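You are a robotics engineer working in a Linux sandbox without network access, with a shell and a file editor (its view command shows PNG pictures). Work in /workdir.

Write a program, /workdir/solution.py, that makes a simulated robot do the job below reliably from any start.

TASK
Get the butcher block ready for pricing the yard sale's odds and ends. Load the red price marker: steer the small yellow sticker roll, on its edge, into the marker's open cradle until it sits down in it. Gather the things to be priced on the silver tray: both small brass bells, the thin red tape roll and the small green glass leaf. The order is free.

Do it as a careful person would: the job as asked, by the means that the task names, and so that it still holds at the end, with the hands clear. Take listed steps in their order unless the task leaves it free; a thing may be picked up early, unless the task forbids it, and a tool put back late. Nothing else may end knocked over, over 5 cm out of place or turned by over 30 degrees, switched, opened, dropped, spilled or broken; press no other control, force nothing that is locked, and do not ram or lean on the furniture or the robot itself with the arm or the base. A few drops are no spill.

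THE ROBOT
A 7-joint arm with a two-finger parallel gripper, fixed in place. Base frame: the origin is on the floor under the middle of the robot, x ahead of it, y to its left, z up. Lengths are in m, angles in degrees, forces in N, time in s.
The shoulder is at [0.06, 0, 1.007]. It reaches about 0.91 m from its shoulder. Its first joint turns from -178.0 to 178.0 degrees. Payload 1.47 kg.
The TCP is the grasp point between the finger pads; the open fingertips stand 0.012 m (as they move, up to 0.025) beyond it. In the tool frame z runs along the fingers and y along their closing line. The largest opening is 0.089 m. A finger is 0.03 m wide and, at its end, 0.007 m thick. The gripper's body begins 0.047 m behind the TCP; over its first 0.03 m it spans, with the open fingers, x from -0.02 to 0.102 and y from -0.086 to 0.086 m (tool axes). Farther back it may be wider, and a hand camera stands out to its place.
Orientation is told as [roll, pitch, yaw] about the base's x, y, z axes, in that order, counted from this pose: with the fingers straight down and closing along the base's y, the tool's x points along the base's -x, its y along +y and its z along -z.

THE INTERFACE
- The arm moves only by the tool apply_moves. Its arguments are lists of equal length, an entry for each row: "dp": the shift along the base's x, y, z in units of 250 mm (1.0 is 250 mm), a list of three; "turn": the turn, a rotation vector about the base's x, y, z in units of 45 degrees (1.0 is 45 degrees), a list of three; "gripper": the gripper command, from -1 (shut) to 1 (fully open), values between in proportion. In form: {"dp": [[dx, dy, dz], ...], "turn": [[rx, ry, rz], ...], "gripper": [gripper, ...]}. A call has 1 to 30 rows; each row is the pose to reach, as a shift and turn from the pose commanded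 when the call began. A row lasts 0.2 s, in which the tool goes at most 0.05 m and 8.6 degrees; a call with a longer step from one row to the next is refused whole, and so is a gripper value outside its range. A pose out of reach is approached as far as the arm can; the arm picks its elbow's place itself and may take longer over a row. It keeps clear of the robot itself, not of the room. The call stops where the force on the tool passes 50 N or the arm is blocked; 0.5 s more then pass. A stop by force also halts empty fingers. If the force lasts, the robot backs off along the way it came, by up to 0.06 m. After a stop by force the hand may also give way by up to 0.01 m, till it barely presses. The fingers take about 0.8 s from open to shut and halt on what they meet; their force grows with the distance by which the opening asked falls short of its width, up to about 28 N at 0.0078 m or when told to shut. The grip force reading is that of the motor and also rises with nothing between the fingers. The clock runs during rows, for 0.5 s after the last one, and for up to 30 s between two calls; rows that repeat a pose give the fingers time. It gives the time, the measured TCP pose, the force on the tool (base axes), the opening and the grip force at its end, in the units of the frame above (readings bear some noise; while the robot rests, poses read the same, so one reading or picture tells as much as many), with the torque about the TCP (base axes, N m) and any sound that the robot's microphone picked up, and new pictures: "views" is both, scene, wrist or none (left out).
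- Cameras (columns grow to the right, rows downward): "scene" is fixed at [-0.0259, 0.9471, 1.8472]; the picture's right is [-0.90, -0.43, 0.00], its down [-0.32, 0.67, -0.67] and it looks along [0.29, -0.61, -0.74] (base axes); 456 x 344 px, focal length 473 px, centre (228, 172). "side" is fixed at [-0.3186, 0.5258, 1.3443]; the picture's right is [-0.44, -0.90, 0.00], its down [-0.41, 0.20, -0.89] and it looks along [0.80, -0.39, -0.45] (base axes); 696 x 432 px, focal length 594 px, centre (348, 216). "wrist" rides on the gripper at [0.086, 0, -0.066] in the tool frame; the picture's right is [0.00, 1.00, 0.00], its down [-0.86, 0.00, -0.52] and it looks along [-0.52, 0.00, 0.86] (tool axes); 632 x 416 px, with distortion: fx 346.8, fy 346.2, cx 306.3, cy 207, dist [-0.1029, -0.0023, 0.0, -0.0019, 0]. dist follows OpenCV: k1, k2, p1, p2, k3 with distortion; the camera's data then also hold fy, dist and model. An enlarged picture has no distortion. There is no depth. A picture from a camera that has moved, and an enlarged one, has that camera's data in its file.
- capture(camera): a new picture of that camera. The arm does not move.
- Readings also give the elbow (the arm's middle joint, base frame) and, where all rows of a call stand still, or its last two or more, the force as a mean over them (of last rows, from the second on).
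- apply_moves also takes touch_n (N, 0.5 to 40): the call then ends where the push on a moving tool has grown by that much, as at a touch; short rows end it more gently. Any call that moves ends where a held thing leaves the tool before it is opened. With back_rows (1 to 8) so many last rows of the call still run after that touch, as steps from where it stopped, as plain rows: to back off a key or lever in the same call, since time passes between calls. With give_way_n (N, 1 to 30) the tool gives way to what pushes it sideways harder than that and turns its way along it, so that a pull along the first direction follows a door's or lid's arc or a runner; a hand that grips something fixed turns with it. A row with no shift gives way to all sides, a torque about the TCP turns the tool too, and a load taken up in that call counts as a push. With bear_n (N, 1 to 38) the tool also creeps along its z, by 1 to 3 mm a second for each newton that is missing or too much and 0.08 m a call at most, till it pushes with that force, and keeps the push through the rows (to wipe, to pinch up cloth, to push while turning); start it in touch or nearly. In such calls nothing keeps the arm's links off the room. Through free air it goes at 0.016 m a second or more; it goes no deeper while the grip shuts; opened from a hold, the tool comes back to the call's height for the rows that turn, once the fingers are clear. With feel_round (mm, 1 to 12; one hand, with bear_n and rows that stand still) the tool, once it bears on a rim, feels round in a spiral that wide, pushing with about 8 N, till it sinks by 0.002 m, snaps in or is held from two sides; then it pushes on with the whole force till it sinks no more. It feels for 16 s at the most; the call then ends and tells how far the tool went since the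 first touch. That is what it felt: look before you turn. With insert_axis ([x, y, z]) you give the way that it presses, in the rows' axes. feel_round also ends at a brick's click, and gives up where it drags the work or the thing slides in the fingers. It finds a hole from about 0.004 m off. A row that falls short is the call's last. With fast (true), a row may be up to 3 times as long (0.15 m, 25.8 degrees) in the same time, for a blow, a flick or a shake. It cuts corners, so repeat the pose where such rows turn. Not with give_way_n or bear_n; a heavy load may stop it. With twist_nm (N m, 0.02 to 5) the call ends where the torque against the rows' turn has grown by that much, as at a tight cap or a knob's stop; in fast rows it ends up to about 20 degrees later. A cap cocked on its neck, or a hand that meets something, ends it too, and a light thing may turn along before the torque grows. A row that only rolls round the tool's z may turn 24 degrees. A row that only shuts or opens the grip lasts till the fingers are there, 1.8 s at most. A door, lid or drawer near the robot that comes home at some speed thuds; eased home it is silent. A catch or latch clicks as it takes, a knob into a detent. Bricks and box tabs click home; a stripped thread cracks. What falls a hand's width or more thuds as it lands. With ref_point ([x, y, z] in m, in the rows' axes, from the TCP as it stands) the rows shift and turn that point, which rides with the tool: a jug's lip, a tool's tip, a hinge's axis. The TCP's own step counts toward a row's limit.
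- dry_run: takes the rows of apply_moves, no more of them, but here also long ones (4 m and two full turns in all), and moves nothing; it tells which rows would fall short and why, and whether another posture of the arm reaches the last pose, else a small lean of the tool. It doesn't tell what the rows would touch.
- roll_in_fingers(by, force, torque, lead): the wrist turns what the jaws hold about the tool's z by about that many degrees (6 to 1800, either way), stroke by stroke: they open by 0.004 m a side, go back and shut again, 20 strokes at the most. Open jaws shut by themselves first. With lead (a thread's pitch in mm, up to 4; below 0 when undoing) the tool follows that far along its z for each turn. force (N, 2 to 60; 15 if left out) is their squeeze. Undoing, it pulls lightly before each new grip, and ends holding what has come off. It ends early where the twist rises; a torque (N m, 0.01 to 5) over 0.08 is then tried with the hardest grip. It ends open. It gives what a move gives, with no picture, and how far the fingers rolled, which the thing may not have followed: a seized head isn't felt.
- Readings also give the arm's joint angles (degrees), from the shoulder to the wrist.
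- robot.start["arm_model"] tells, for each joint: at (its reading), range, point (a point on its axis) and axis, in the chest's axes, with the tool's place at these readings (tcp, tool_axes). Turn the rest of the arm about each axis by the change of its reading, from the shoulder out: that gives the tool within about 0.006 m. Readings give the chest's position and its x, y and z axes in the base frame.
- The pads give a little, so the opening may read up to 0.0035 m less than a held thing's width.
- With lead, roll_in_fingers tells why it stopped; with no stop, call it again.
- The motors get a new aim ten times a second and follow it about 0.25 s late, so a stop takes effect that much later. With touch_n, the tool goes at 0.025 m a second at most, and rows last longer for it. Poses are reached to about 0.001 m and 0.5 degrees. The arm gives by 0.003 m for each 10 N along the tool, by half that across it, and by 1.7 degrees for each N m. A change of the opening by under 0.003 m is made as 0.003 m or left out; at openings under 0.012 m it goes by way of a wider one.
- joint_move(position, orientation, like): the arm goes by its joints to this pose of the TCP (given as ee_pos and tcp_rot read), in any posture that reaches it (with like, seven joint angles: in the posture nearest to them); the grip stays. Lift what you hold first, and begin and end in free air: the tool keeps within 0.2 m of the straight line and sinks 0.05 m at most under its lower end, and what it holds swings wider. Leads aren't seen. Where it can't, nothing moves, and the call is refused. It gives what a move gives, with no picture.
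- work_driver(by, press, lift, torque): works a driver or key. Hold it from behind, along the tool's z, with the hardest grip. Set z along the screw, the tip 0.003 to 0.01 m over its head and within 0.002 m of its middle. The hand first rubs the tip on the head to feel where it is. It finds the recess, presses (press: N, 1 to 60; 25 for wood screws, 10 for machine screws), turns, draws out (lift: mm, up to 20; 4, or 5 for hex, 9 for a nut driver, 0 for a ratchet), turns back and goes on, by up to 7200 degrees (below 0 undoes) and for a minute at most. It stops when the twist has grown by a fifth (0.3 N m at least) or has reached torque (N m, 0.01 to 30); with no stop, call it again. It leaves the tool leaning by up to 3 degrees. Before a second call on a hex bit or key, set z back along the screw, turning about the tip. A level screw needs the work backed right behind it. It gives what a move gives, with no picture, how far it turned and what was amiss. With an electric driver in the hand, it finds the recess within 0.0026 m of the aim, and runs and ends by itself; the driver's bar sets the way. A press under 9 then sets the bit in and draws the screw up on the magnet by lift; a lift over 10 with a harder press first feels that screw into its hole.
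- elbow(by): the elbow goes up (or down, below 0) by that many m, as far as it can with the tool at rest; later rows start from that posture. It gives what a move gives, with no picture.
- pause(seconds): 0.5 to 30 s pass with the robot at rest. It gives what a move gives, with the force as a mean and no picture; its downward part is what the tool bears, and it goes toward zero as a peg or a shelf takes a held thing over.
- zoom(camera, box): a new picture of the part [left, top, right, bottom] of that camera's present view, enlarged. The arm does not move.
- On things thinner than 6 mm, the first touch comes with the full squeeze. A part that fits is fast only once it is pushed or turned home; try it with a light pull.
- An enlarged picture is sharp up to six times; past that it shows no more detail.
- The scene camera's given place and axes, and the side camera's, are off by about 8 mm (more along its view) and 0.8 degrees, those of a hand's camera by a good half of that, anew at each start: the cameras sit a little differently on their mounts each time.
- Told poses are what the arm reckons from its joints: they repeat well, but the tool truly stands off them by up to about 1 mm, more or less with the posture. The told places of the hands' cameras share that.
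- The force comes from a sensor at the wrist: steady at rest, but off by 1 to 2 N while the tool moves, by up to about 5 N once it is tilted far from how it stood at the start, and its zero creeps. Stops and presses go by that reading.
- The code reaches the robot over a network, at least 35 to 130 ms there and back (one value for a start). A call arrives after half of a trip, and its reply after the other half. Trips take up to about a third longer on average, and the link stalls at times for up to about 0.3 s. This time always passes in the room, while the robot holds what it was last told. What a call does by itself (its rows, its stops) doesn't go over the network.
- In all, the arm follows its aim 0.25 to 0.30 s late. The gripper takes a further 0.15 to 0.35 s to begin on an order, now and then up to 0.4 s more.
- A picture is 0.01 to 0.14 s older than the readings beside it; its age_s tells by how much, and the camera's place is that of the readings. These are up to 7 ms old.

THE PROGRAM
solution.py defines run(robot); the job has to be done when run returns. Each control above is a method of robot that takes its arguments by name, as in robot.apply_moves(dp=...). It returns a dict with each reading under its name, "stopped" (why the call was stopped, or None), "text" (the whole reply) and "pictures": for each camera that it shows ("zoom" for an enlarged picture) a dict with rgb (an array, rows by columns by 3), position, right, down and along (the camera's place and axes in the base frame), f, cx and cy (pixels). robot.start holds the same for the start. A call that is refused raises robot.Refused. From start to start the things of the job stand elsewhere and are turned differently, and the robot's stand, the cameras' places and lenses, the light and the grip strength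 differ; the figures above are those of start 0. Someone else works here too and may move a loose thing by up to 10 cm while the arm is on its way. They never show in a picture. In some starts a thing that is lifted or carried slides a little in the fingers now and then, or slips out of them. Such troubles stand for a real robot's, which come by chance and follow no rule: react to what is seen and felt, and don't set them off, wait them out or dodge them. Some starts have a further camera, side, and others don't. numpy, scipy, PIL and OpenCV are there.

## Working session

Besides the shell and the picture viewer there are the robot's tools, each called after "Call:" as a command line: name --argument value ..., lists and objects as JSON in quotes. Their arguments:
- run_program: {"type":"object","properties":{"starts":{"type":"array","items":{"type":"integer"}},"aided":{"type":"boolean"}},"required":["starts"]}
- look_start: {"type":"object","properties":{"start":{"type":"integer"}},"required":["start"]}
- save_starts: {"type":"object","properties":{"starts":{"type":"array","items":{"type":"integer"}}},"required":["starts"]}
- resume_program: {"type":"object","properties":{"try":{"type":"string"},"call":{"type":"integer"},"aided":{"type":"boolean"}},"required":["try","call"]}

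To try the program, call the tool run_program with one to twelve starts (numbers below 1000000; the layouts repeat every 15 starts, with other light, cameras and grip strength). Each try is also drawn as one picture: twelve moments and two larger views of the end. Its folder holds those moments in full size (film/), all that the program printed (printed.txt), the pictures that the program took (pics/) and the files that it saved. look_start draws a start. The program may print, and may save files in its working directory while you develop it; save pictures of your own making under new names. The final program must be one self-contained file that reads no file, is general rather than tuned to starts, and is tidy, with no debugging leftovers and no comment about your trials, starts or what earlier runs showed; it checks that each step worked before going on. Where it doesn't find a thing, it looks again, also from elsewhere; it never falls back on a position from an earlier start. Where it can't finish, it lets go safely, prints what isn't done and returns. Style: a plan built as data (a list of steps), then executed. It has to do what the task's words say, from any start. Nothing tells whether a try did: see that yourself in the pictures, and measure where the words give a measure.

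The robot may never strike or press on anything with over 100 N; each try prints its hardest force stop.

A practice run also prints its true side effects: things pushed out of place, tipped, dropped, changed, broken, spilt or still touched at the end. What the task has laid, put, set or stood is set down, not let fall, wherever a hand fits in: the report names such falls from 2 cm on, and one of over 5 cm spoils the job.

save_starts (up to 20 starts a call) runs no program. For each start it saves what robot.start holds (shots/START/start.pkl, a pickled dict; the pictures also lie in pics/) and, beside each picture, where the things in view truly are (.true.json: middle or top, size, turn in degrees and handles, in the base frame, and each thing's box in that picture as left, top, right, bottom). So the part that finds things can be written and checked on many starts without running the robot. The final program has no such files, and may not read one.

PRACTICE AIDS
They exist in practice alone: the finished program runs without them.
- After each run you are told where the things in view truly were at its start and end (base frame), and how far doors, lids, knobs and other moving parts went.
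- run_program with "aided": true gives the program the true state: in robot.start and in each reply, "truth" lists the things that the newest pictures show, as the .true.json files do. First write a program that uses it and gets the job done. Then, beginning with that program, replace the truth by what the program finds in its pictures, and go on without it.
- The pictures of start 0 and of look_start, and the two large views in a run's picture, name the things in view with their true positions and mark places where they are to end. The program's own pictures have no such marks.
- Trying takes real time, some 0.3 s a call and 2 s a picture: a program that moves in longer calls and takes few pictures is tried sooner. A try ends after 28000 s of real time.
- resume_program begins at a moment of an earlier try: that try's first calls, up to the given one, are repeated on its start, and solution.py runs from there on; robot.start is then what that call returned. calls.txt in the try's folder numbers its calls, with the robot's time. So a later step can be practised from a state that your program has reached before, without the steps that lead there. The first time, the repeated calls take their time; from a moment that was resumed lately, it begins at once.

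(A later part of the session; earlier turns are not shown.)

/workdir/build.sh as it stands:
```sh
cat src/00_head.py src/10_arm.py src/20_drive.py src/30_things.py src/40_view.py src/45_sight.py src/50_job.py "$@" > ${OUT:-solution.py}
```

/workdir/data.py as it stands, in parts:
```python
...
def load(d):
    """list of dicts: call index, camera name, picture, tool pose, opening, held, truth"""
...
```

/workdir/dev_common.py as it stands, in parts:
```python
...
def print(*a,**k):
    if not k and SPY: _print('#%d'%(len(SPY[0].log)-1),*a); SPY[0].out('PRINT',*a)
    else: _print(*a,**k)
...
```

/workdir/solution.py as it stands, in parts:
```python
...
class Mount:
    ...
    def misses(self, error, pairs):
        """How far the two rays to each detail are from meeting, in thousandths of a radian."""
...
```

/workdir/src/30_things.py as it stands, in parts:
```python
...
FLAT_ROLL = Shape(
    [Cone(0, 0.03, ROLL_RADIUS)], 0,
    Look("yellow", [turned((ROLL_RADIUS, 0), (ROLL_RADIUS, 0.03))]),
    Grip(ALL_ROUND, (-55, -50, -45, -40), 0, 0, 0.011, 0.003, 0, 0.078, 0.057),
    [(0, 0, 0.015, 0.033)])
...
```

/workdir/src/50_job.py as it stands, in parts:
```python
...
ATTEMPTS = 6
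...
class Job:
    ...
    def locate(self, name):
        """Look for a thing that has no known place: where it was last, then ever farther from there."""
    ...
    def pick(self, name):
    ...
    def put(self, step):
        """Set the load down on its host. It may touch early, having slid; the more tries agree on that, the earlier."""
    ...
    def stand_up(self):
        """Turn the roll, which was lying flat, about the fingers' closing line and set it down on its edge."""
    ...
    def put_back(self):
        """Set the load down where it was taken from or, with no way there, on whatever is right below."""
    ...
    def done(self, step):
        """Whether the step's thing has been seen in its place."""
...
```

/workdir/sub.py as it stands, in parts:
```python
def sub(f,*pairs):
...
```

```bash
cd /workdir && cat src/20_drive.py src/30_things.py
```

```text
# ---------------------------------------------------------------- driving the arm

class Arm:
    """The robot's controls, with the newest readings and the pose last commanded."""

    def __init__(self, robot):
        self.robot, self.command = robot, 1.0
        self.note(robot.start)

    def note(self, reply, aim=None):
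        self.joints = np.array(reply["joint angles"])
        self.opening, self.force = reply["opening"], np.array(reply["force"])
        axes = Rotation.from_euler("xyz", reply["tcp_rot"], degrees=True).as_matrix()
        self.pose = frame(reply["ee_pos"], axes @ HAND_DOWN)
        stopped = reply["stopped"]
        arrived = aim is not None and not stopped and apart(aim, self.pose) < 0.004
        self.aim = aim if arrived else self.pose
        return stopped

    def glide(self, end, step=0.03, **options):
        """Move the tool in a straight line; returns why it was stopped, if it was."""
        shift = end[:3, 3] - self.aim[:3, 3]
        spin = Rotation.from_matrix(end[:3, :3] @ self.aim[:3, :3].T).as_rotvec(degrees=True)
        count = int(np.clip(np.ceil(max(np.linalg.norm(shift) / step, np.linalg.norm(spin) / 6)), 1, 30))
        shares = np.arange(1, count + 1)[:, None] / count
        reply = self.robot.apply_moves(dp=(shares * shift / 0.25).tolist(), turn=(shares * spin / 45).tolist(),
                                       gripper=[self.command] * count, **options)
        return self.note(reply, end)

    def grip(self, opening):
        self.command = float(np.clip(2 * opening / FULL_OPENING - 1, -1, 1))
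        reply = self.robot.apply_moves(dp=[[0, 0, 0]] * 2, turn=[[0, 0, 0]] * 2, gripper=[self.command] * 2)
        return self.note(reply, self.aim)

    def hop(self, joints):
        """Move joint by joint; the robot may refuse that."""
        pose = tool_pose(joints)
        angles = Rotation.from_matrix(pose[:3, :3] @ HAND_DOWN).as_euler("xyz", degrees=True)
        reply = self.robot.joint_move(position=pose[:3, 3].tolist(), orientation=angles.tolist(), like=joints.tolist())
        return self.note(reply, pose)


# ---------------------------------------------------------------- the things

Grip = namedtuple("Grip", "yaws leans lean_cost aside corner height beyond opening width")
Grip.__doc__ = """How a thing is taken: the hand's yaws against it, its leans and what ten degrees of
lean cost; how far aside of its middle the pads meet, and how far towards a leaning finger's low
corner; the fingertips' height over its foot and how far beyond that they feel for the ground;
the opening on the way in and the width once held."""
Look = namedtuple("Look", "colour parts holes levels", defaults=((), (0.0,)))
Look.__doc__ = """How a thing is known: its colour, the convex parts that have it and those that lack it,
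and the heights over the block at which its foot may be."""
Shape = namedtuple("Shape", "solids period look grip bulk fallen tall", defaults=(None, (), None, False))
Shape.__doc__ = """A kind of thing: the solids to keep clear of, the yaw after which it looks the same (0 if it is
round), its look and its grip, the balls that enclose it when carried, and its shape once fallen over."""


def turned(*profile):
    """Points of a solid of revolution, from pairs of radius and height."""
    return np.vstack([ring(radius, z, 36) for radius, z in profile])


def rounded(xs, ys, zs, radius):
    """Points of a box whose upright edges are rounded."""
    corners = product((xs[0] + radius, xs[1] - radius), (ys[0] + radius, ys[1] - radius), zs)
    return np.vstack([ring(radius, 0, 16) + corner for corner in corners])


def star(outline, height):
    """The slices of a flat star, from the points round one half of it."""
    points = [*outline, *[(x, -y) for x, y in outline[-2::-1]]]
    return [np.array([(*point, z) for point in ((0, 0), *pair) for z in (0, height)]) for pair in zip(points, points[1:])]


ALL_ROUND = range(0, 360, 15)
ROLL_RADIUS = 0.0285
SEAT = 0.049
STACK_TOP = 0.084
TRAY_FLOOR = 0.005
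TRAY_ROOM = np.array([0.098, 0.068])

LAMP = Shape(
    [Cone(0, 0.02, 0.085), Cone(0, 0.5, 0.028), Cone(0.457, 0.675, 0.156, 0.064)], 0,
    Look("pale", [turned((0.0825, 0.006))]), tall=True)
CARTON = Shape(
    [Block((-0.075, 0.075), (-0.0425, 0.0425), (0, 0.115))], 180,
    Look("maroon", [rounded((-0.075, 0.075), (-0.0425, 0.0425), (0, 0.115), 0.002)]))
STACK = Shape(
    [Cone(0, STACK_TOP, 0.059)], 0,
    Look("unlike wood", [turned((0.057, 0), (0.057, STACK_TOP))]))
MARKER = Shape(
    [Block((-0.065, 0.05), (-0.149, 0.035), (0, 0.055)), Block((-0.05, 0.05), (-0.125, -0.033), (0, 0.075)),
     Block((-0.021, 0.021), (-0.034, 0.034), (0, 0.067)), Cone(0, 0.101, 0.022, middle=(0, -0.069))], 360,
    Look("red", [rounded((-0.048, 0.048), (-0.11, 0.035), (0.004, 0.043), 0.005),
                 rounded((-0.048, 0.048), (-0.11, -0.033), (0.004, 0.073), 0.005),
                 rounded((-0.022, 0.022), (-0.034, 0.034), (0.04, 0.067), 0.003)],
         [turned((0.02, 0.092), (0.02, 0.1)) + (0, -0.069, 0)]))
TRAY = Shape(
    [Block((x - 0.004, x + 0.004), (-0.08, 0.08), (0, 0.012)) for x in (-0.106, 0.106)]
    + [Block((-0.11, 0.11), (y - 0.004, y + 0.004), (0, 0.012)) for y in (-0.076, 0.076)], 180,
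    Look("unlike wood", [rounded((-0.11, 0.11), (-0.08, 0.08), (0.011, 0.012), 0.021)]))
FLAT_ROLL = Shape(
    [Cone(0, 0.03, ROLL_RADIUS)], 0,
    Look("yellow", [turned((ROLL_RADIUS, 0), (ROLL_RADIUS, 0.03))]),
    Grip(ALL_ROUND, (-55, -50, -45, -40), 0, 0, 0.011, 0.003, 0, 0.078, 0.057),
    [(0, 0, 0.015, 0.033)])
ROLL = Shape(
    [Block((-0.015, 0.015), (-0.026, 0.026), (0, 0.057))], 180,
    Look("yellow", [turned((ROLL_RADIUS, -0.015), (ROLL_RADIUS, 0.015))[:, ::-1] + ROLL_RADIUS * UP], levels=(0, SEAT)),
    Grip((-90, 90), range(-40, 41, 5), 6, 0, 0, 0.027, 0, 0.055, 0.03),
    [(0, 0, ROLL_RADIUS, 0.031)], FLAT_ROLL)
TAPE = Shape(
    [Cone(0, 0.012, 0.046)], 0,
    Look("red", [turned((0.0452, 0.002), (0.0452, 0.011))], [turned((0.0368, 0.012))], (0, STACK_TOP)),
    Grip(ALL_ROUND, (-10, 0, 10), 80, 0.038, 0, 0.0025, 0, 0.036, 0.016),
    np.c_[ring(0.038, 0.006, 12), np.full(12, 0.009)])
BELL_POINTS = turned((0.0148, 0.001), (0.0068, 0.023), (0.001, 0.034))
TIPPED_BELL = Shape(
    [Block((-0.006, 0.032), (-0.016, 0.016), (0, 0.031))], 360,
    Look("brass", [placed(frame(0.015 * UP, turn((0, 1, 0), 110)), BELL_POINTS)]),
    Grip((0, 180, -20, 20, 160, 200), range(-30, 31, 10), 25, 0, 0, 0.004, 0, 0.05, 0.031),
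    [(0.009, 0, 0.015, 0.022)])
BELL = Shape(
    [Cone(0, 0.034, 0.016, 0.006)], 0,
    Look("brass", [BELL_POINTS]),
    Grip(ALL_ROUND, range(-45, 46, 5), 25, 0, 0.011, 0, 0.005, 0.048, 0.029),
    [(0, 0, 0.014, 0.017)], TIPPED_BELL)
LEAF = Shape(
    [Block((-0.04, 0.036), (-0.006, 0.006), (0, 0.005)), Block((-0.016, 0.016), (-0.026, 0.026), (0, 0.005))], 360,
    Look("green", star([(0.031, 0), (0.0165, 0.009), (0.0135, 0.021), (-0.0005, 0.0135), (-0.0155, 0.023),
                        (-0.0225, 0.009), (-0.0385, 0)], 0.006), levels=(0.005,)),
    Grip((0, 180), (-9, -6, -4, -2, 0, 2, 4, 6, 9), 500, 0, 0, 0, 0.008, 0.064, 0.05),
    [(x, y, 0.003, 0.007) for x, y in ((-0.035, 0), (0.031, 0), *product((-0.012, 0.012), (-0.02, 0.02)))])

SHAPES = {"lamp": LAMP, "carton": CARTON, "tape stack": STACK, "price marker": MARKER, "tray": TRAY,
          "sticker roll": ROLL, "red tape roll": TAPE, "glass leaf": LEAF, "first bell": BELL, "second bell": BELL}


class Thing:
    """A shape at its place: x, y and z of its foot, and its yaw."""

    def __init__(self, shape, place):
        self.shape, self.place = shape, np.array(place, float)
        self.pose = frame(self.place[:3], turn(UP, self.place[3]))

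    def local(self, points):
        return (points - self.pose[:3, 3]) @ self.pose[:3, :3]

    def distance(self, points):
        points = self.local(points)
        return np.min([solid.distance(points) for solid in self.shape.solids], axis=0)

    def stands_at(self, foot):
        """Whether this is the small thing with that foot, or a low one that the foot is in or on."""
        if self.shape.grip:
            return np.linalg.norm(self.place[:3] - foot) < 0.003
        return not self.shape.tall and self.distance(foot) < 0.003


def grasps(thing):
    """Tool poses that take the thing, and what each costs."""
    grip, poses, costs = thing.shape.grip, [], []
    tip = tip_depth(grip.opening if grip.beyond else grip.width)
    for yaw, lean, aside in product(grip.yaws, grip.leans, {-grip.aside, grip.aside}):
        hand = hand_pose((0, 0, 0), yaw, lean)
        pinch = placed(hand, (np.clip(lean / 20, -1, 1) * grip.corner, aside, tip))
        lowest = placed(hand, (np.sign(lean) * 0.014, 0, tip))
        poses.append(thing.pose @ shifted(hand, (-pinch[0], -pinch[1], grip.height - lowest[2])))
        costs.append(grip.lean_cost * (lean / 10) ** 2)
    return np.array(poses), np.array(costs, float)
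```

```bash
cd /workdir && cat src/40_view.py src/45_sight.py
```

```text
# ---------------------------------------------------------------- pictures

EYE = np.array([0.086, 0.0, -0.066])
LINE_OF_SIGHT = np.array([-0.55, 0.0, 0.835])
CELL = 0.003
WOOD_FROM_GREY = np.array([0.11, 0.10])


def ramp(values, zero, one):
    return np.clip((values - zero) / (one - zero), 0, 1)


# How well a pixel has each colour, from its red over green (a), its green over blue (b) and its
# brightness (c): all as logarithms, and counted from those of the block's wood.
COLOURS = {
    "pale": lambda a, b, c: ramp(a + b, -0.05, -0.16) * ramp(c, -0.6, -0.3),
    "unlike wood": lambda a, b, c: np.max([ramp(a + b, -0.05, -0.16), ramp(a, 0.15, 0.3), ramp(b, 0.1, 0.2)], axis=0),
    "maroon": lambda a, b, c: ramp(b - 0.3 * np.maximum(a, 0) + 0.1 * c, -0.06, -0.14) * ramp(c, 0.2, -0.1),
    "red": lambda a, b, c: ramp(a, 0.12, 0.42),
    "yellow": lambda a, b, c: ramp(b, 0.25, 0.55) * ramp(a, 0.5, 0.35),
    "green": lambda a, b, c: ramp(b - a, 0.1, 0.28) * ramp(a, -0.02, -0.08) * ramp(b, 0.65, 0.55),
    "brass": lambda a, b, c: ramp(b, 0.05, 0.17) * ramp(a, -0.09, -0.04) * ramp(a, 0.25, 0.15) * ramp(b, 0.6, 0.45),
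}


def fingers(opening):
    """Convex parts of the fingers and their links, in the tool frame."""
    pad, tip = opening / 2, tip_depth(opening)
    boxes = (Block((-0.016, 0.016), (pad - 0.001, pad + 0.01), (tip - 0.045, tip + 0.001)),
             Block((-0.018, 0.018), (pad - 0.004, pad + 0.04), (tip - 0.075, tip - 0.036)))
    return [box.corners * (1, side, 1) for box in boxes for side in (-1, 1)]


def silhouette(parts, holes, size):
    """A mask that is filled within the hull of each part's points, and empty within the holes'."""
    mask = np.zeros(size, np.uint8)
    for i, points in enumerate([*parts, *holes] if mask.size else ()):
        hull = cv2.convexHull(np.int32(16 * np.clip(points, -3000, 3000)))
        cv2.fillConvexPoly(mask, hull, 255 * (i < len(parts)), cv2.LINE_AA, 4)
    return mask


def bands(mask, width):
    """The strips just inside and just outside of a mask's outline."""
    mask, brush = np.uint8(mask > 200), cv2.getStructuringElement(cv2.MORPH_ELLIPSE, (2 * width + 1,) * 2)
    return mask > cv2.erode(mask, brush), cv2.dilate(mask, brush) > mask


class View:
    """A picture freed of distortion, with its camera, its colours and the part that the hand leaves free."""

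    def __init__(self, picture):
        self.focal = np.array([picture["f"], picture.get("fy") or picture["f"]])
        self.centre = np.array([picture["cx"], picture["cy"]]) - 0.5
        self.told = self.camera = frame(picture["position"], np.transpose([picture[k] for k in ("right", "down", "along")]))
        lens = np.vstack([np.c_[np.diag(self.focal), self.centre], UP])
        self.rgb = cv2.undistort(np.ascontiguousarray(picture["rgb"]), lens, picture.get("dist"))
        self.size, self.free = self.rgb.shape[1::-1], np.ones(self.rgb.shape[:2], np.float32)
        self.wood, self.layers = np.zeros(3), {}

    def tones(self):
        red, green, blue = cv2.split(np.log(cv2.GaussianBlur(self.rgb.astype(np.float32), (0, 0), 1.0) + 8))
        return np.dstack([red - green, green - blue, green])

    def project(self, points):
        seen = (points - self.camera[:3, 3]) @ self.camera[:3, :3]
        return self.centre + self.focal * seen[..., :2] / np.maximum(seen[..., 2:], 0.01)

    def sample(self, image, points):
        """The image's values at a grid of points in the room, and 0 outside the picture."""
        return cv2.remap(image, self.project(points).astype(np.float32), None, cv2.INTER_LINEAR)

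    def layer(self, colour):
        """From 1 where a pixel has the colour to -1 where it has not; 0 where the hand hides it."""
        if colour not in self.layers:
            match = COLOURS[colour](*np.moveaxis(self.tones() - self.wood, 2, 0))
            self.layers[colour] = ((2 * match - 1) * self.free).astype(np.float32)
        return self.layers[colour]

    def cover(self, pose, parts, holes=(), margin=12):
        """The window that the parts fall in, their silhouette there, and which share of them is in the picture."""
        parts, holes = ([self.project(placed(pose, points)) for points in group] for group in (parts, holes))
        points = np.vstack(parts + holes)
        low = np.clip(points.min(axis=0) - margin, 0, self.size).astype(int)
        high = np.clip(points.max(axis=0) + margin, 0, self.size).astype(int)
        mask = silhouette([part - low for part in parts], [hole - low for hole in holes], (high - low)[::-1])
        inside = ((points >= 0) & (points < self.size)).all(axis=1).mean()
        return np.s_[low[1]:high[1], low[0]:high[0]], mask, inside

    def hide(self, pose, parts):
        window, mask, _ = self.cover(pose, parts)
        if mask.size:
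            self.free[window][cv2.dilate(mask, np.ones((15, 15))) > 0] = 0

    def overlap(self, thing):
        """How much of the thing's colour its silhouette covers, less how much of it lies just outside."""
        look = thing.shape.look
        window, mask, _ = self.cover(thing.pose, look.parts, look.holes)
        if not mask.size:
            return 0.0
        weights = 1.5 * mask.astype(np.float32) - 0.5 * cv2.dilate(mask, np.ones((15, 15))).astype(np.float32)
        return float((self.layer(look.colour)[window] * weights).sum()) / 255

    def rating(self, thing):
        """How well the thing's outline parts its colour from the others (up to 1), and which share of it shows."""
        look = thing.shape.look
        window, mask, inside = self.cover(thing.pose, look.parts, look.holes)
        if not mask.any():
            return 0.0, 0.0
        inner, outer = bands(mask, int(np.clip(np.sqrt(np.count_nonzero(mask)) / 8, 4, 11)))
        free, layer = self.free[window], self.layer(look.colour)[window]
        means = [layer[band].sum() / max(free[band].sum(), 1) for band in (inner, outer)]
        return (means[0] - means[1]) / 2, inside * free[inner].sum() / max(inner.sum(), 1)


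def grid(middle, half, z):
    offsets = np.arange(-half, half + CELL / 2, CELL)
    x, y = np.meshgrid(middle[0] + offsets, middle[1] + offsets)
    return np.dstack([x, y, np.full_like(x, z)])


def wood_tone(views, middle):
    """The block's tone in one camera's views: the common one that has grey at the right distance."""
    points = grid(middle, 0.28, TABLE)
    tones = np.vstack([view.sample(view.tones(), points)[view.sample(view.free, points) > 0.99] for view in views])
    edges = np.arange(-0.3, 0.5, 0.01)
    counts = [np.histogram2d(*(tones[:, :2] + shift).T, (edges, edges))[0] for shift in (0, WOOD_FROM_GREY)]
    both = np.prod([ndimage.gaussian_filter(count, 1.5) for count in counts], axis=0)
    peak = edges[list(np.unravel_index(both.argmax(), both.shape))] + 0.005
    return np.median(tones[np.argsort(np.abs(tones[:, :2] - peak).sum(axis=1))[:len(tones) // 4]], axis=0)


def fit(thing, views, step=0.004, free_height=False):
    """The thing moved to where its silhouette covers most of its colour."""
    axes = np.diag([step, step, step, 1200 * step])[[True, True, free_height, thing.shape.period > 0]]

    def moved(steps):
        return Thing(thing.shape, thing.place + steps @ axes)

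    simplex = np.vstack([np.zeros(len(axes)), np.eye(len(axes))])
    best = optimize.minimize(lambda steps: -sum(view.overlap(moved(steps)) for view in views), simplex[0],
                             method="Nelder-Mead", options=dict(initial_simplex=simplex, xatol=0.02, fatol=1e9, maxfev=200))
    return moved(best.x)


def stencil(look, yaw):
    """Weights on a grid that add up what lies just inside the outline from above, less what lies just outside."""
    half = int(np.linalg.norm(np.vstack(look.parts)[:, :2], axis=1).max() / CELL) + 5
    parts, holes = ([half + (points @ turn(UP, -yaw))[:, :2] / CELL for points in group] for group in (look.parts, look.holes))
    inner, outer = bands(silhouette(parts, holes, (2 * half + 1,) * 2), 3)
    return np.float32(inner / inner.sum() - outer / outer.sum())


def detect(shape, views, middle, half):
    """The shape at its likeliest places within a square on the block."""
    look, found = shape.look, []
    yaws, points = range(0, shape.period or 1, 10), np.vstack(look.parts)
    widest = points[np.argmax(np.linalg.norm(points[:, :2], axis=1) + 0.01 * points[:, 2]), 2]
    for level in look.levels:
        plane = grid(middle, half + 0.12, TABLE + level + widest)
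        votes = sum(view.sample(view.layer(look.colour), plane) for view in views)
        votes /= 0.5 + sum(view.sample(view.free, plane) for view in views)
        scores = np.array([cv2.filter2D(votes, -1, stencil(look, yaw)) for yaw in yaws])
        scores[:, np.abs(plane[..., :2] - middle[:2]).max(axis=2) > half] = -2
        peaks = np.argwhere((scores > 0.2) & (scores == ndimage.maximum_filter(scores, (5, 11, 11), mode="wrap")))
        for yaw, row, column in sorted(peaks, key=lambda peak: -scores[tuple(peak)])[:4]:
            found.append(fit(Thing(shape, (*plane[row, column, :2], TABLE + level, yaws[yaw])), views))
    return found


class Mount:
    """How the hand camera truly sits, found from how the room's details shift between its pictures."""

    SPREAD = np.array([0.004, 0.004, 0.008, 0.007, 0.007, 0.007])

    def __init__(self):
        self.error, self.pictures, self.pairs = np.zeros(6), [], []

    def correction(self, error):
        error = error * self.SPREAD
        return frame(error[:3], Rotation.from_rotvec(error[3:]).as_matrix())

    def misses(self, error, pairs):
        """How far the two rays to each detail are from meeting, in thousandths of a radian."""
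        correction, misses = self.correction(error), []
        for told, rays in pairs:
            cameras = told @ correction
            rays = rays @ cameras[:, :3, :3].transpose(0, 2, 1)
            normals = np.cross(cameras[1, :3, 3] - cameras[0, :3, 3], rays)
            misses.append(1000 * (normals[0] * rays[1]).sum(axis=1) / np.linalg.norm(normals, axis=(0, 2)))
        return np.concatenate([*misses, 5 * error])

    def learn(self, view):
        """Take a new view in; returns the correction for the told camera poses."""
        points, marks = cv2.SIFT_create(1200, contrastThreshold=0.02).detectAndCompute(view.rgb, np.uint8(view.free))
        if len(points) > 20:
            rays = np.c_[(cv2.KeyPoint_convert(points) - 0.25 - view.centre) / view.focal, np.ones(len(points))]
            for told, old_rays, old_marks in self.pictures:
                matches = [best for best, second in cv2.BFMatcher().knnMatch(marks, old_marks, k=2)
                           if best.distance < 0.75 * second.distance]
                if len(matches) > 8 and apart(told, view.told) > 0.03:
                    pair = np.array([view.told, told]), np.stack([(rays[m.queryIdx], old_rays[m.trainIdx]) for m in matches], 1)
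                    self.pairs.append((pair[0], pair[1][:, np.abs(self.misses(self.error, [pair])[:-6]) < 35]))
            self.pictures.append((view.told, rays, marks))
        for scale in (9, 3, 1.5):
            self.error = optimize.least_squares(self.misses, self.error, loss="cauchy", f_scale=scale,
                                                args=(self.pairs,), xtol=1e-4).x
        return self.correction(self.error)


# ---------------------------------------------------------------- what is where

SURE = 0.5
PLAIN = 0.65
BLOCK_HALF = 0.32
MOVED_HALF = 0.13

Sighting = namedtuple("Sighting", "rating share view")


def blocked(points, eyes, things):
    """For each point, whether one of the things stands between it and its eye."""
    line = points + np.linspace(0.08, 1, 30)[:, None, None] * (eyes - points)
    return np.min([np.ones(line.shape[:2])] + [thing.distance(line) for thing in things], axis=(0, 1)) < 0


class Sight:
    """The things' places, kept up to date from the hand camera's pictures.

    For each thing, `support` holds the views that bear its place out. For each one that was lost,
    `lost` holds where it was last and how many views there were by then.
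    """

    def __init__(self, robot, arm):
        self.robot, self.arm, self.mount = robot, arm, Mount()
        self.things, self.support, self.lost = {}, {}, {}
        self.views, self.ground, self.handled = [], [], set()
        self.correction, self.wood = np.eye(4), np.zeros(3)

    # ---- taking pictures

    def hand_view(self, picture):
        view = View(picture)
        view.hide(self.arm.pose, fingers(self.arm.opening))
        return view

    def add(self, view):
        """Keep a view; the first ones also tell the camera's true seat and the tone of the wood."""
        self.views.append(view)
        if len(self.views) <= 10:
            self.correction = self.mount.learn(view)
        if len(self.views) <= 5:
            self.wood = wood_tone(self.views, self.things["lamp"].place)
        for kept in self.views:
            kept.camera, kept.wood, kept.layers = kept.told @ self.correction, self.wood, {}

    def snap(self, load):
        """Take a picture, leaving out what the hand holds, and note what it plainly shows to have been moved."""
        view = self.hand_view(self.robot.capture(camera="wrist")["pictures"]["wrist"])
        if load:
            view.hide(self.arm.pose @ load.pose, load.shape.look.parts)
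        self.add(view)
        for name, thing in list(self.things.items()):
            if name != "lamp" and any(seen.rating < 0.2 for seen in self.sightings(name, thing, [view])):
                self.find(name, [view], thing.place, MOVED_HALF, PLAIN)

    # ---- keeping the record

    def others(self, name):
        return [thing for other, thing in self.things.items() if other != name]

    def note(self, name, thing, views=()):
        self.things[name], self.support[name] = thing, list(views)[-5:]
        self.ground += list(placed(thing.pose, 0.9 * np.vstack(thing.shape.look.parts)[::5])[:, :2])

    def lose(self, name, point):
        self.things.pop(name, None)
        self.lost[name] = point, len(self.views)

    def refit(self, name, thing, views):
        """Note the thing where the views have it; off its level, too, if they show that from two sides."""
        tray, (x, y, z, yaw) = self.things.get("tray"), thing.place
        if tray and thing.shape.grip and z < TABLE + 0.01 and (np.abs(tray.local(thing.place[:3])[:2]) < TRAY_ROOM).all():
            thing = Thing(thing.shape, (x, y, TABLE + TRAY_FLOOR, yaw))
        thing = fit(thing, views)
        lines = np.array([(view.camera - thing.pose)[:3, 3] / apart(view.camera, thing.pose) for view in views])
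        if thing.shape.grip and (lines @ lines.T).min() < 0.93:
            raised = fit(thing, views, free_height=True)
            if abs(raised.place[2] - thing.place[2]) > 0.006 and raised.place[2] > TABLE - 0.002:
                thing = raised
        self.note(name, thing, views)

    # ---- finding

    def sightings(self, name, thing, views, least=0.4):
        """What each of the views has of the thing, if it should show at least that share of it; the best first."""
        points = np.vstack(thing.shape.look.parts)
        points = placed(thing.pose, points[points[:, 2] > points[:, 2].mean() - 1e-6][::3] + 0.005 * UP)
        found = []
        for view in views:
            rating, share = view.rating(thing)
            clear = share > least and 1 - blocked(points, view.camera[:3, 3], self.others(name)).mean()
            if clear > 0.5:
                found.append(Sighting(rating, share * clear, view))
        return sorted(found, key=lambda seen: -seen.rating)

    def find(self, name, views, middle, half, sure=SURE):
        """Look for the thing in a square on the block; tells whether it was found with a rating over `sure`.

        It may have fallen over once it has been handled, and it cannot stand within a big thing or its twin.
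        """
        shape, best = SHAPES[name], None
        rivals = [other for other in self.others(name) if not other.shape.grip or other.shape.look.colour == shape.look.colour]
        fallen = detect(shape.fallen, views, middle, half) if shape.fallen and name in self.handled else []
        for thing in detect(shape, views, middle, half) + fallen:
            core = thing.place[:3] + (0.025 * UP if thing.place[2] > TABLE + 0.01 else 0)
            sightings = self.sightings(name, thing, views)
            good = [seen for seen in sightings if seen.rating > SURE]
            if sum(seen.share for seen in good) > 0.75 and all(rival.distance(core) > 0.004 for rival in rivals):
                rating = np.mean([seen.rating for seen in sightings[:2]]) - (0.05 if thing in fallen else 0)
                if rating > sure:
                    sure, best = rating, (thing, [seen.view for seen in good[::-1]])
        if best:
            self.refit(name, *best)
        return best is not None

    def follow(self, name):
        """Bring a thing's place up to date from the newest view; it is lost if that should show it and does not."""
        before, view = self.things[name], self.views[-1]
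        if not self.sightings(name, before, [view], 0.2):
            return True
        now = fit(before, [view])
        rating, gain = view.rating(now)[0], view.rating(now)[0] - view.rating(before)[0]
        gone = rating < 0.3 or apart(now.pose, before.pose) > 0.012 and gain > 0.15
        if (gone or rating < PLAIN) and self.find(name, [view], before.place, MOVED_HALF, SURE if gone else max(SURE, rating + 0.1)):
            return True
        if gone:
            self.lose(name, before.place[:3])
            return False
        agreeing = [old for old in self.support[name] if old is not view and old.rating(now)[0] > old.rating(before)[0] - 0.25]
        self.refit(name, before, agreeing + [view])
        return True

    def find_lamp(self, pictures):
        """Find the lamp's foot where the pictures of the cameras agree on it; tells whether they do."""
        hand = self.hand_view(pictures["wrist"])
        fixed = [View(picture) for camera, picture in pictures.items() if camera != "wrist"]
        eye, line = fixed[0].camera[:3, 3], fixed[0].camera[:3, 2]
        middle, votes = eye + line * (TABLE - eye[2]) / line[2], []
        for view in [hand, *fixed]:
            view.wood = wood_tone([view], middle)
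            for thing in detect(LAMP, [view], middle, 0.45):
                votes += [(*thing.place[:3], seen.rating - 0.3, apart(view.camera, thing.pose))
                          for seen in self.sightings("lamp", thing, [view]) if seen.rating > 0.3]
        if not votes:
            return False
        places, weights, ranges = np.split(np.array(votes), (3, 4), axis=1)
        agreeing = weights.T * (np.linalg.norm(places[:, None] - places, axis=2) < 0.05)
        weights = agreeing[agreeing.sum(axis=1).argmax()]
        if weights.sum() < 0.3:
            return False
        self.note("lamp", Thing(LAMP, (*np.average(places, axis=0, weights=weights / ranges[:, 0] ** 2), 0)))
        self.add(hand)
        return True

    def find_all(self):
        """Look for everything anew, in all the views so far."""
        lamp = self.things["lamp"]
        self.things.clear()
        self.ground.clear()
        if not self.find("lamp", self.views, lamp.place, 0.04):
            self.note("lamp", lamp)
        for name in list(SHAPES)[1:]:
            self.find(name, self.views, lamp.place, BLOCK_HALF)

    def least_seen(self, views, middle, half):
        """The point of a square on the block round which the views have shown least."""
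        points = grid(middle, half, TABLE + 0.02)[::6, ::6]
        seen = np.zeros(points.shape[:2])
        for view in views:
            hidden = blocked(points.reshape(-1, 3), view.camera[:3, 3], self.things.values())
            seen += view.sample(view.free, points) * ~hidden.reshape(seen.shape)
        on_block = np.abs(points[..., :2] - self.things["lamp"].place[:2]).max(axis=2) < BLOCK_HALF - 0.03
        vacant = np.min([thing.distance(points) for thing in self.things.values()], axis=0) > 0
        wanted = ndimage.gaussian_filter(0.25 ** seen * (on_block & vacant), 2.5, mode="constant")
        return points[np.unravel_index(wanted.argmax(), seen.shape)]

    def clutter(self, name, goals):
        """For each grasp, whether the fingertips would come down on something other than the bare block."""
        thing, views = self.things[name], self.support[name]
        opening = thing.shape.grip.opening
        tips = [(x, side * (opening / 2 + out), tip_depth(opening))
                for x, out, side in product((-0.016, -0.008, 0, 0.008, 0.016), (-0.002, 0.004, 0.01), (-1, 1))]
        points = np.array([placed(goal, tips) for goal in goals])
        low = points[..., 2] < TABLE + 0.01
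        points[..., 2] = TABLE + 0.004
        votes = sum(view.sample(view.layer("unlike wood"), points) for view in views)
        return (low & (votes > 0.5 * len(views))).any(axis=1)
```

```bash
cd /workdir && cat src/50_job.py; cat dev_common.py; cat sub.py
```

```text
# ---------------------------------------------------------------- the job

Step = namedtuple("Step", "thing host spot")

PLAN = [
    Step("sticker roll", "price marker", (0.0, 0.0)),
    Step("first bell", "tray", (0.07, 0.043)),
    Step("second bell", "tray", (0.02, 0.043)),
    Step("red tape roll", "tray", (-0.049, 0.0)),
    Step("glass leaf", "tray", (0.052, -0.026)),
]
ROUNDS = 3
ATTEMPTS = 6
SWIVELS = np.arange(-80.0, 81, 20)

Load = namedtuple("Load", "name shape pose source back")
Load.__doc__ = "What the hand holds: its pose in the tool frame, the tool pose that took it and the way back from there."


class Job:
    """The skills that the plan's steps are made of."""

    def __init__(self, robot):
        self.robot, self.arm, self.rng = robot, Arm(robot), np.random.default_rng(0)
        self.sight = Sight(robot, self.arm)
        self.things = self.sight.things
        self.level = TABLE + 0.125
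        self.load, self.misses, self.sought_in_vain = None, [], set()

    # ---- moving

    def space(self, close_to=None):
        """The free space on the way or, for the last stretch, close to what stands at a point."""
        if close_to is not None:
            others = [thing for thing in self.things.values() if not thing.stands_at(close_to)]
            return Space(others, TABLE - 0.002, arm_balls(self.arm.opening), feeling=True)
        bulk = ()
        if self.load:
            bulk = [(*placed(self.load.pose, ball[:3]), ball[3]) for ball in self.load.shape.bulk]
        return Space(list(self.things.values()), self.level, arm_balls(self.arm.opening, bulk))

    def moved(self, stopped):
        """Check a move that should have met nothing."""
        self.check_hold()
        if stopped:
            raise Trouble(f"a move was stopped ({stopped})")

    def check_hold(self):
        if self.load and self.arm.opening < 0.45 * self.load.shape.grip.width:
            load, self.load = self.load, None
            self.sight.lose(load.name, placed(self.arm.pose, load.pose[:3, 3]))
            raise Trouble(f"the {load.name} is no longer in the fingers")

    def back_off(self):
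        """Glide to where the arm has more room, as long as it stands close to something."""
        ways = np.array([way for way in product((-1, 0, 1), repeat=3) if any(way)])
        ways = 0.04 * ways / np.linalg.norm(ways, axis=1, keepdims=True)
        space = self.space()
        for _ in range(4):
            now = space.gaps(self.arm.joints)[0]
            ends = np.array([shifted(self.arm.aim, way) for way in ways])
            least, joints = space.glide_gaps(np.tile(self.arm.joints, (len(ends), 1)), ends)
            gaps = np.where(least > now, space.gaps(joints), -1)
            if now > 0.035 or gaps.max() < now + 0.005:
                return
            self.moved(self.arm.glide(ends[gaps.argmax()]))

    def hop(self, joints, space):
        """One piece of a way; where the robot refuses it the tool glides, if that is free. Tells whether it moved."""
        try:
            self.moved(self.arm.hop(joints))
        except self.robot.Refused:
            if space.glide_gaps(self.arm.joints, tool_pose(joints)[None])[0][0] < 0.012:
                return False
            self.moved(self.arm.glide(tool_pose(joints)))
        return True

    def travel(self, goal):
        """Go to these joint angles, planning anew where the arm took another posture; tells whether it got there."""
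        space = self.space()
        for _ in range(5):
            way = find_path(space, self.arm.joints, goal, self.rng, self.sight.ground if self.load else None)
            if way is None:
                return False
            pieces = hops(self.arm.joints, way)
            for joints in pieces:
                if not self.hop(joints, space):
                    break
                if joints is pieces[-1]:
                    return True
                strayed = np.diff(link_frames([joints, self.arm.joints])[:, :, :3, 3], axis=0)
                if np.abs(strayed).max() > 0.02 or abs(joints[6] - self.arm.joints[6]) > 60:
                    break
        return False

    def reach(self, goals, costs, backs, close_to=None, tries=5):
        """Go to the best of the goals, shifted by its entry in backs; returns that goal and that shift."""
        if self.space().gaps(self.arm.joints)[0] < 0.006:
            self.back_off()
        for miss in self.misses:
            alike = np.abs(goals[:, :3, 1] @ miss[:3, 1]) > 0.9
            costs = costs + 250 * (alike & (np.linalg.norm((goals - miss)[:, :3, 3], axis=1) < 0.025))
        index = np.repeat(np.arange(len(goals)), len(SWIVELS))
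        joints, reached = postures(goals[index], np.tile(SWIVELS, len(goals)))
        index, joints = index[reached], joints[reached]
        if not len(index):
            raise Trouble("the place is out of reach")

        def price(gaps):
            elbow_low = np.sin(np.radians(joints[:, 1:3])).prod(axis=1) ** 2
            return (costs[index] + 0.4 * effort(self.arm.joints, joints) + 200 * elbow_low
                    + 400 * tightness(gaps) + 1e4 * (gaps < 0.008))

        gaps = self.space(close_to).gaps(joints)
        best = np.argsort(price(gaps))[:80]
        index, joints, gaps = index[best], joints[best], gaps[best]
        hovers = np.array([shifted(goals[i], backs[i]) for i in index])
        passing, joints = self.space(close_to).glide_gaps(joints, hovers)
        gaps = np.min([gaps, passing, self.space().gaps(joints)], axis=0)
        prices = price(gaps)
        for _ in range(tries):
            i = prices.argmin()
            if gaps[i] >= 0.008 and self.travel(joints[i]):
                return goals[index[i]], backs[index[i]]
            prices += 200 * (effort(joints[i], joints) < 30)
        raise Trouble("there is no free way to the place")

    def lower(self, goal, back, beyond, close_to):
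        """Feel the way in against `back`, to `beyond` the goal; returns how far short of it that ended."""
        self.misses.append(goal)
        if self.space(close_to).glide_gaps(self.arm.joints, goal[None])[0][0] < 0.002:
            raise Trouble("the way in is too tight")
        back = back / np.linalg.norm(back)
        for depth, step, push in ((0.04, 0.02, 4), (0.012, 0.01, 3), (-beyond, 0.0012, 2)):
            for _ in range(2):
                stopped = self.arm.glide(shifted(goal, depth * back), step, touch_n=push)
                self.check_hold()
                short = (self.arm.pose - goal)[:3, 3] @ back
                if not stopped or short < 0.004:
                    break
            if stopped:
                break
        return short

    def withdraw(self, back):
        self.moved(self.arm.glide(shifted(self.arm.aim, back), 0.015))

    # ---- looking

    def side(self, points):
        """1 for points to the left of the lamp, as seen from the shoulder, and -1 for those to its right."""
        return np.where(np.cross(self.things["lamp"].place[:3] - SHOULDER, points - SHOULDER)[..., 2] > 0, 1, -1)

    def look_at(self, point, shun=()):
        """Take a picture of the point, unlike the shunned views; from this side of the lamp if there is no way round."""
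        poses, costs = viewpoints(point, self.things.values(), shun)
        across = self.side(poses[:, :3, 3]) != self.side(self.arm.pose[:3, 3])
        for toll in (0, 2000):
            try:
                self.reach(poses, costs + toll * across, np.zeros((len(poses), 3)), tries=2)
                break
            except Trouble as trouble:
                print(f"looking round: {trouble}")
        self.sight.snap(self.load)

    def find_lamp(self):
        """The arm cannot move freely before it knows the lamp; till then it only draws the hand in."""
        pictures = self.robot.start["pictures"]
        for _ in range(3):
            if self.sight.find_lamp(pictures):
                return self.things["lamp"].place[:3]
            self.withdraw(0.03 * heading(bearing(SHOULDER - self.arm.pose[:3, 3])))
            pictures = {camera: self.robot.capture(camera=camera)["pictures"][camera] for camera in pictures}
        raise Trouble("the lamp is not to be seen, so there is no safe way to move")

    def survey(self):
        """Look over the block from all round the lamp, then at what is still unseen, until everything is found."""
        lamp = self.find_lamp()
        self.back_off()
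        side = self.side(self.arm.pose[:3, 3])
        points = [lamp + 0.22 * heading(bearing(SHOULDER - lamp) - side * angle) for angle in (135, 45, -45, -135)]
        for _ in range(9):
            if points:
                self.look_at(points.pop(0) + 0.02 * UP)
            elif len(self.things) < len(SHAPES):
                self.look_at(self.sight.least_seen(self.sight.views, lamp, BLOCK_HALF), self.sight.views)
            else:
                break
            self.sight.find_all()
            if self.things.keys() >= {"carton", "tape stack", "price marker"}:
                self.level = TABLE + 0.045
        self.level = TABLE + 0.015

    def locate(self, name):
        """Look for a thing that has no known place: where it was last, then ever farther from there."""
        lamp = self.things["lamp"].place
        last, first = self.sight.lost.get(name, (lamp, len(self.sight.views)))
        for half in (0, 0, MOVED_HALF, MOVED_HALF, 0.25, 0.6, 0.6, 0.6):
            if name in self.things or name in self.sought_in_vain:
                break
            views = self.sight.views[first:]
            self.look_at(self.sight.least_seen(views, last, half), views)
            self.sight.find(name, self.sight.views[first:], lamp, BLOCK_HALF)
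        if name not in self.things:
            self.sought_in_vain.add(name)
            raise Missing(f"the {name} is nowhere to be seen")

    def close_in(self, name, options):
        """Hover before the best of the options; look, and start over if the named thing has moved."""
        for _ in range(4):
            self.locate(name)
            before = self.things[name]
            goal, back = self.reach(*options(before), before.place[:3])
            self.sight.snap(self.load)
            if self.sight.follow(name):
                now = self.things[name]
                goal, planned = now.pose @ np.linalg.inv(before.pose) @ goal, goal
                if now.shape is before.shape and apart(goal, planned) < 0.012 and abs(now.place[3] - before.place[3]) < 12:
                    return goal, back
        raise Trouble(f"the {name} does not stay where it was seen")

    def inspect(self):
        """Look at each host, and at what should be in it, from two sides."""
        for host in dict.fromkeys(step.host for step in PLAN):
            names = [host] + [step.thing for step in PLAN if step.host == host and self.done(step)]
            first = len(self.sight.views)
            for _ in range(2):
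                if host in self.things and len(names) > 1:
                    self.look_at(self.things[host].place[:3] + 0.1 * (host != "tray") * UP, self.sight.views[first:])
                    for name in names:
                        if name in self.things:
                            self.sight.follow(name)

    # ---- handling

    def pick(self, name):
        def options(thing):
            self.arm.grip(thing.shape.grip.opening)
            goals, costs = grasps(thing)
            return goals, costs + 150 * self.sight.clutter(name, goals), drawn_in(goals, -0.075 * goals[:, :3, 2])

        goal, back = self.close_in(name, options)
        thing = self.things[name]
        grip = thing.shape.grip
        self.sight.handled.add(name)
        short = self.lower(goal, back, grip.beyond, thing.place[:3])
        if short > 0.002 + 0.002 * len(self.misses):
            self.withdraw(0.7 * back)
            raise Trouble(f"the fingers met something {short * 1000:.0f} mm short of their grip on the {name}")
        self.arm.grip(0)
        width = self.arm.opening
        if not 0.6 * grip.width < width < grip.width + 0.005:
            self.arm.grip(grip.opening)
            self.withdraw(back)
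            raise Trouble(f"the fingers shut to {width * 1000:.0f} mm on the {name}")
        self.load = Load(name, thing.shape, np.linalg.inv(self.arm.pose) @ thing.pose, goal, back)
        del self.things[name]
        self.misses.clear()
        self.withdraw(0.8 * back)

    def placements(self, step, host):
        """Tool poses that set the load down on its host, their costs and the ways back up."""
        if host.shape is MARKER:
            rests = [(frame((0, 0, SEAT + ROLL_RADIUS), turn(UP, yaw) @ turn((1, 0, 0), lean)) @ frame(-ROLL_RADIUS * UP), 0)
                     for yaw, lean in product((0, 180), range(-60, 61, 5))]
        else:
            rests = self.free_rests(step, host)
        goals = host.pose @ np.array([pose for pose, _ in rests]) @ np.linalg.inv(self.load.pose)
        costs = np.array([cost for _, cost in rests]) + 1.5 * np.degrees(np.arccos(np.clip(-goals[:, 2, 2], -1, 1)))
        backs = np.tile(0.065 * UP, (len(goals), 1))
        return goals, costs, backs if host.shape is MARKER else drawn_in(goals, backs)

    def free_rests(self, step, tray):
        """Poses on the tray, near the step's spot, that keep clear of its rim and of what lies on it."""
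        bulk, rests = np.array(self.load.shape.bulk), []
        for shift in sorted(product(np.arange(-20, 21) * 0.008, np.arange(-14, 15) * 0.008), key=np.linalg.norm):
            poses = np.array([frame(np.r_[np.add(step.spot, shift), TRAY_FLOOR], turn(UP, yaw)) for yaw in ALL_ROUND])
            points = np.array([placed(pose, bulk[:, :3]) for pose in poses])
            free = (np.abs(points[..., :2]) + bulk[:, 3:] < TRAY_ROOM).all(axis=(1, 2))
            for other in self.sight.others(step.host):
                free &= (other.distance(placed(tray.pose, points)) - bulk[:, 3]).min(axis=1) > 0.003
            rests += [(pose @ frame((0, 0, 0), turn(self.load.pose[1, :3], lean)), 6000 * np.linalg.norm(shift) + 20 * abs(lean))
                      for pose in poses[free] for lean in (-5, 0, 5)]
            if len(rests) > 300:
                break
        if not rests:
            raise Trouble("there is no room on the tray")
        return rests

    def put(self, step):
        """Set the load down on its host. It may touch early, having slid; the more tries agree on that, the earlier."""
        goal, back = self.close_in(step.host, lambda host: self.placements(step, host))
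        host = self.things[step.host]
        short = self.lower(goal, back, 0.008, host.place[:3])
        if not -0.0065 < short < 0.01 + 0.005 * len(self.misses):
            self.withdraw((1 - short / 0.07) * back)
            self.sight.lose(step.host, host.place[:3])
            raise Trouble(f"the {step.thing} did not come to rest in its place, but stopped {short * 1000:.0f} mm over it")
        self.let_go(back)

    def stand_up(self):
        """Turn the roll, which was lying flat, about the fingers' closing line and set it down on its edge."""
        load, across = self.load, np.array([0.0, 1.0, 0.0])
        up = np.cross(load.pose[:3, 2], across)
        up *= -np.sign(up[2])
        upright = frame(placed(load.pose, 0.015 * UP) - ROLL_RADIUS * up, np.transpose([np.cross(across, up), across, up]))
        spot = placed(load.source, load.pose[:3, 3])
        yaws, tilts = np.transpose(list(product(ALL_ROUND, range(-15, 16, 5))))
        rests = np.array([frame(spot, turn(UP, yaw) @ turn(across, tilt)) for yaw, tilt in zip(yaws, tilts)])
        goal, back = self.reach(rests @ np.linalg.inv(upright), 2 * tilts ** 2, np.tile(0.065 * UP, (len(rests), 1)), spot)
        short = self.lower(goal, back, 0.008, spot)
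        if short > 0.015:
            self.withdraw((1 - short / 0.07) * back)
            raise Trouble(f"the {load.name} met something {short * 1000:.0f} mm over the block")
        self.load = load._replace(shape=ROLL, pose=upright)
        self.let_go(back)

    def put_back(self):
        """Set the load down where it was taken from or, with no way there, on whatever is right below."""
        goal, back = self.load.source, self.load.back
        try:
            self.reach(goal[None], np.zeros(1), back[None], placed(goal, self.load.pose[:3, 3]))
        except Trouble:
            self.check_hold()
            goal, back = shifted(self.arm.aim, (TABLE - self.arm.aim[2, 3]) * UP), 0.06 * UP
        if self.load:
            self.arm.glide(shifted(goal, -0.1 * back), 0.003, touch_n=3)
            self.let_go(back)

    def let_go(self, back):
        """Open the fingers on the load, draw back and see where it stands."""
        load, self.load = self.load, None
        pose, middle = self.arm.pose @ load.pose, np.mean(load.shape.bulk, axis=0)[:3]
        foot = placed(pose, middle) - placed(frame((0, 0, 0), turn(UP, bearing(pose[:2, 0]))), middle)
        foot[2] = TABLE + min(load.shape.look.levels, key=lambda level: abs(TABLE + level + 0.01 - foot[2]))
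        self.sight.note(load.name, Thing(load.shape, (*foot, bearing(pose[:2, 0]) if load.shape.period else 0)))
        self.misses.clear()
        self.arm.grip(self.arm.opening + 0.015)
        self.withdraw(back)
        self.sight.snap(None)
        self.sight.follow(load.name)

    # ---- the plan

    def done(self, step):
        """Whether the step's thing has been seen in its place."""
        if not ({step.thing, step.host} <= self.things.keys() and self.sight.support[step.thing]):
            return False
        thing, host = self.things[step.thing], self.things[step.host]
        x, y, z = host.local(thing.place[:3])
        if host.shape is MARKER:
            askew = abs(wrap(thing.place[3] - host.place[3], 180))
            return thing.shape is ROLL and abs(x) < 0.006 and abs(y) < 0.011 and abs(z - SEAT) < 0.009 and askew < 15
        points = host.local(placed(thing.pose, np.array(thing.shape.bulk)[:, :3]))
        return z < 0.016 and (np.abs(points[:, :2]) < TRAY_ROOM).all()

    def carry_out(self, step):
        """Try the step until it is seen to be done; the hand is empty afterwards."""
        self.misses.clear()
        for _ in range(ATTEMPTS):
            try:
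                if not self.load:
                    self.locate(step.host)
                    self.locate(step.thing)
                    if self.done(step):
                        return
                    self.pick(step.thing)
                if self.load.shape is FLAT_ROLL:
                    self.stand_up()
                else:
                    self.put(step)
            except Trouble as trouble:
                print(f"{step.thing}: {trouble}")
                if isinstance(trouble, Missing):
                    break
        if self.load:
            self.put_back()


def drawn_in(goals, backs):
    """The ways back from the goals, slanted towards the shoulder for those at the edge of the reach."""
    out = (goals[:, :3, 3] + backs - 0.25 * goals[:, :3, 2] - SHOULDER) * (1, 1, 0)
    reach = np.linalg.norm(out, axis=1, keepdims=True)
    return backs - np.clip(reach - 0.68, 0, 0.02) * out / reach


def viewpoints(point, things, shun):
    """Tool poses that look at the point, and their costs: least for clear, steep and wide views from new sides."""
    yaws, leans, spans = np.transpose(list(product(ALL_ROUND, (-40, -25, -10, 5, 20), (0.28, 0.35, 0.42))))
    hands = np.array([hand_pose((0, 0, 0), yaw, lean) for yaw, lean in zip(yaws, leans)])
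    backs = -hands[:, :3, :3] @ LINE_OF_SIGHT
    eyes = point + spans[:, None] * backs
    hands[:, :3, 3] = eyes - hands[:, :3, :3] @ EYE
    costs = 400 * blocked(point, eyes, things) + 250 * (1 - backs[:, 2]) + 300 * (spans.max() - spans)
    for view in shun:
        line = view.camera[:3, 3] - point
        costs += 300 * (backs @ line > 0.9 * np.linalg.norm(line))
    return hands, costs


def run(robot):
    job = Job(robot)
    try:
        job.survey()
        for _ in range(ROUNDS):
            for step in PLAN:
                job.carry_out(step)
            job.inspect()
            if all(job.done(step) for step in PLAN):
                break
        job.back_off()
    except Trouble as trouble:
        print(f"giving up: {trouble}")
    left = [step for step in PLAN if not job.done(step)]
    for step in left:
        print(f"not done: the {step.thing} is not in its place on the {step.host}")
    if not left:
        print("done: the marker is loaded and the things to be priced are on the tray")


import pickle,time,os
np.set_printoptions(precision=4,suppress=True,linewidth=200)
class Spy:
    def __init__(s,robot):
        s._r=robot; s.start=robot.start; s.Refused=robot.Refused; s.log=[('start',{},robot.start)]; s.t=time.time(); s.notes=[]
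    def __getattr__(s,n):
        f=getattr(s._r,n)
        def g(**k):
            try: r=f(**k)
            except s.Refused as e:
                print('   REFUSED',n,e,k); s.log.append(('refused',k,{})); raise
            s.log.append((n,k,r))
            if 'ee_pos' in r:
                x=''
                if n=='joint_move': x='dev %.1f'%np.linalg.norm(np.array(r['joint angles'])-k['like'])
                if r['stopped'] and 'force on the tool changed' not in r['stopped']: print('#%d'%(len(s.log)-1),r['stopped'])
                extra=[l for l in r['text'].split('\n') if l.split(':')[0] not in ('t','ee_pos','tcp_rot','force','ft_torque','opening','grasp_force','joint angles','elbow','chest position','chest axes','truth') and not l.startswith('joints allow')]
                s.out('   #%d %s t%.1f'%(len(s.log)-1,n[:5],r['t']),r['ee_pos'],r['tcp_rot'],'F',r['force'],'w',r['opening'],r['grasp_force'],[round(a) for a in r['joint angles']],x,r['stopped'] or '',' | '.join(extra)[:200])
            return r
        return g
    def out(s,*a):
        with open('spy.txt','a') as f: print(*a,file=f)
    def save(s):
        pickle.dump(s.log,open('log.pkl','wb')); pickle.dump(s.notes,open('notes.pkl','wb')); s.out('real time %.0f'%(time.time()-s.t))
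_run=run; _print=print; SPY=[]
def print(*a,**k):
    if not k and SPY: _print('#%d'%(len(SPY[0].log)-1),*a); SPY[0].out('PRINT',*a)
    else: _print(*a,**k)
def trace(cls,name,after):
    f=getattr(cls,name)
    def g(self,*a,**k):
        r=f(self,*a,**k); after(self,r,*a,**k); return r
    setattr(cls,name,g)
def _noted(s,r,name,thing,views=()):
    views=list(views); SPY[0].notes.append((len(SPY[0].log)-1,name,thing.place,s.correction))
    SPY[0].out('NOTE',name,thing.place.round(4),' '.join('%.2f/%.2f'%v.rating(thing) for v in views))
trace(Sight,'note',_noted)
trace(Sight,'lose',lambda s,r,name,p: print('LOST',name,p))
trace(Job,'lower',lambda s,r,*a: SPY[0].out('SHORT %.1f'%(1000*r),s.load and s.load.name))
def run(robot):
    spy=Spy(robot); SPY[:]=[spy]
    try: _run(spy)
    finally: spy.save()
def sub(f,*pairs):
    s=open(f).read()
    for a,b in pairs:
        if isinstance(a,tuple):
            i=s.index(a[0]); j=s.index(a[1],i); s=s[:i]+b+s[j:]
        else:
            assert s.count(a)==1,(f,a,s.count(a)); s=s.replace(a,b)
    open(f,'w').write(s)
```

```bash
cd /workdir && cat > e1.py <<'EOF'
from sub import sub
sub('src/50_job.py',
("""    def carry_out(self, step):
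        \"\"\"Try the step until it is seen to be done; the hand is empty afterwards.\"\"\"
        self.misses.clear()
        for _ in range(ATTEMPTS):
            try:
                if not self.load:
                    self.locate(step.host)
                    self.locate(step.thing)
                    if self.done(step):
                        return
                    self.pick(step.thing)
                if self.load.shape is FLAT_ROLL:
                    self.stand_up()
                else:
                    self.put(step)
            except Trouble as trouble:
                print(f"{step.thing}: {trouble}")
                if isinstance(trouble, Missing):
                    break
        if self.load:
            self.put_back()
""",
"""    def attempt(self, step):
        \"\"\"Go on with the step from where it stands; tells whether there is nothing more to try.\"\"\"
        if not self.load:
            self.locate(step.host)
            self.locate(step.thing)
            if self.done(step):
                return True
            self.pick(step.thing)
        if self.load.shape is FLAT_ROLL:
            self.stand_up()
        else:
            self.put(step)
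        return False

    def carry_out(self, step):
        \"\"\"Try the step until it is seen to be done; the hand is empty afterwards.\"\"\"
        self.misses.clear()
        for _ in range(ATTEMPTS):
            try:
                if self.attempt(step):
                    break
            except Trouble as trouble:
                print(f"{step.thing}: {trouble}")
                if isinstance(trouble, Missing):
                    break
        try:
            if self.load:
                self.put_back()
        except Trouble as trouble:
            print(f"{step.thing}: {trouble}")
"""),
("""        print(f"not done: the {step.thing} is not in its place on the {step.host}")""",
"""        print(f"not done: the {step.thing} has not been seen to rest in the {step.host}")"""),
)
EOF
python3 e1.py && sh build.sh dev_common.py && python3 -c "import solution" && awk 'length>120' solution.py | wc -l
```

```text
22
```

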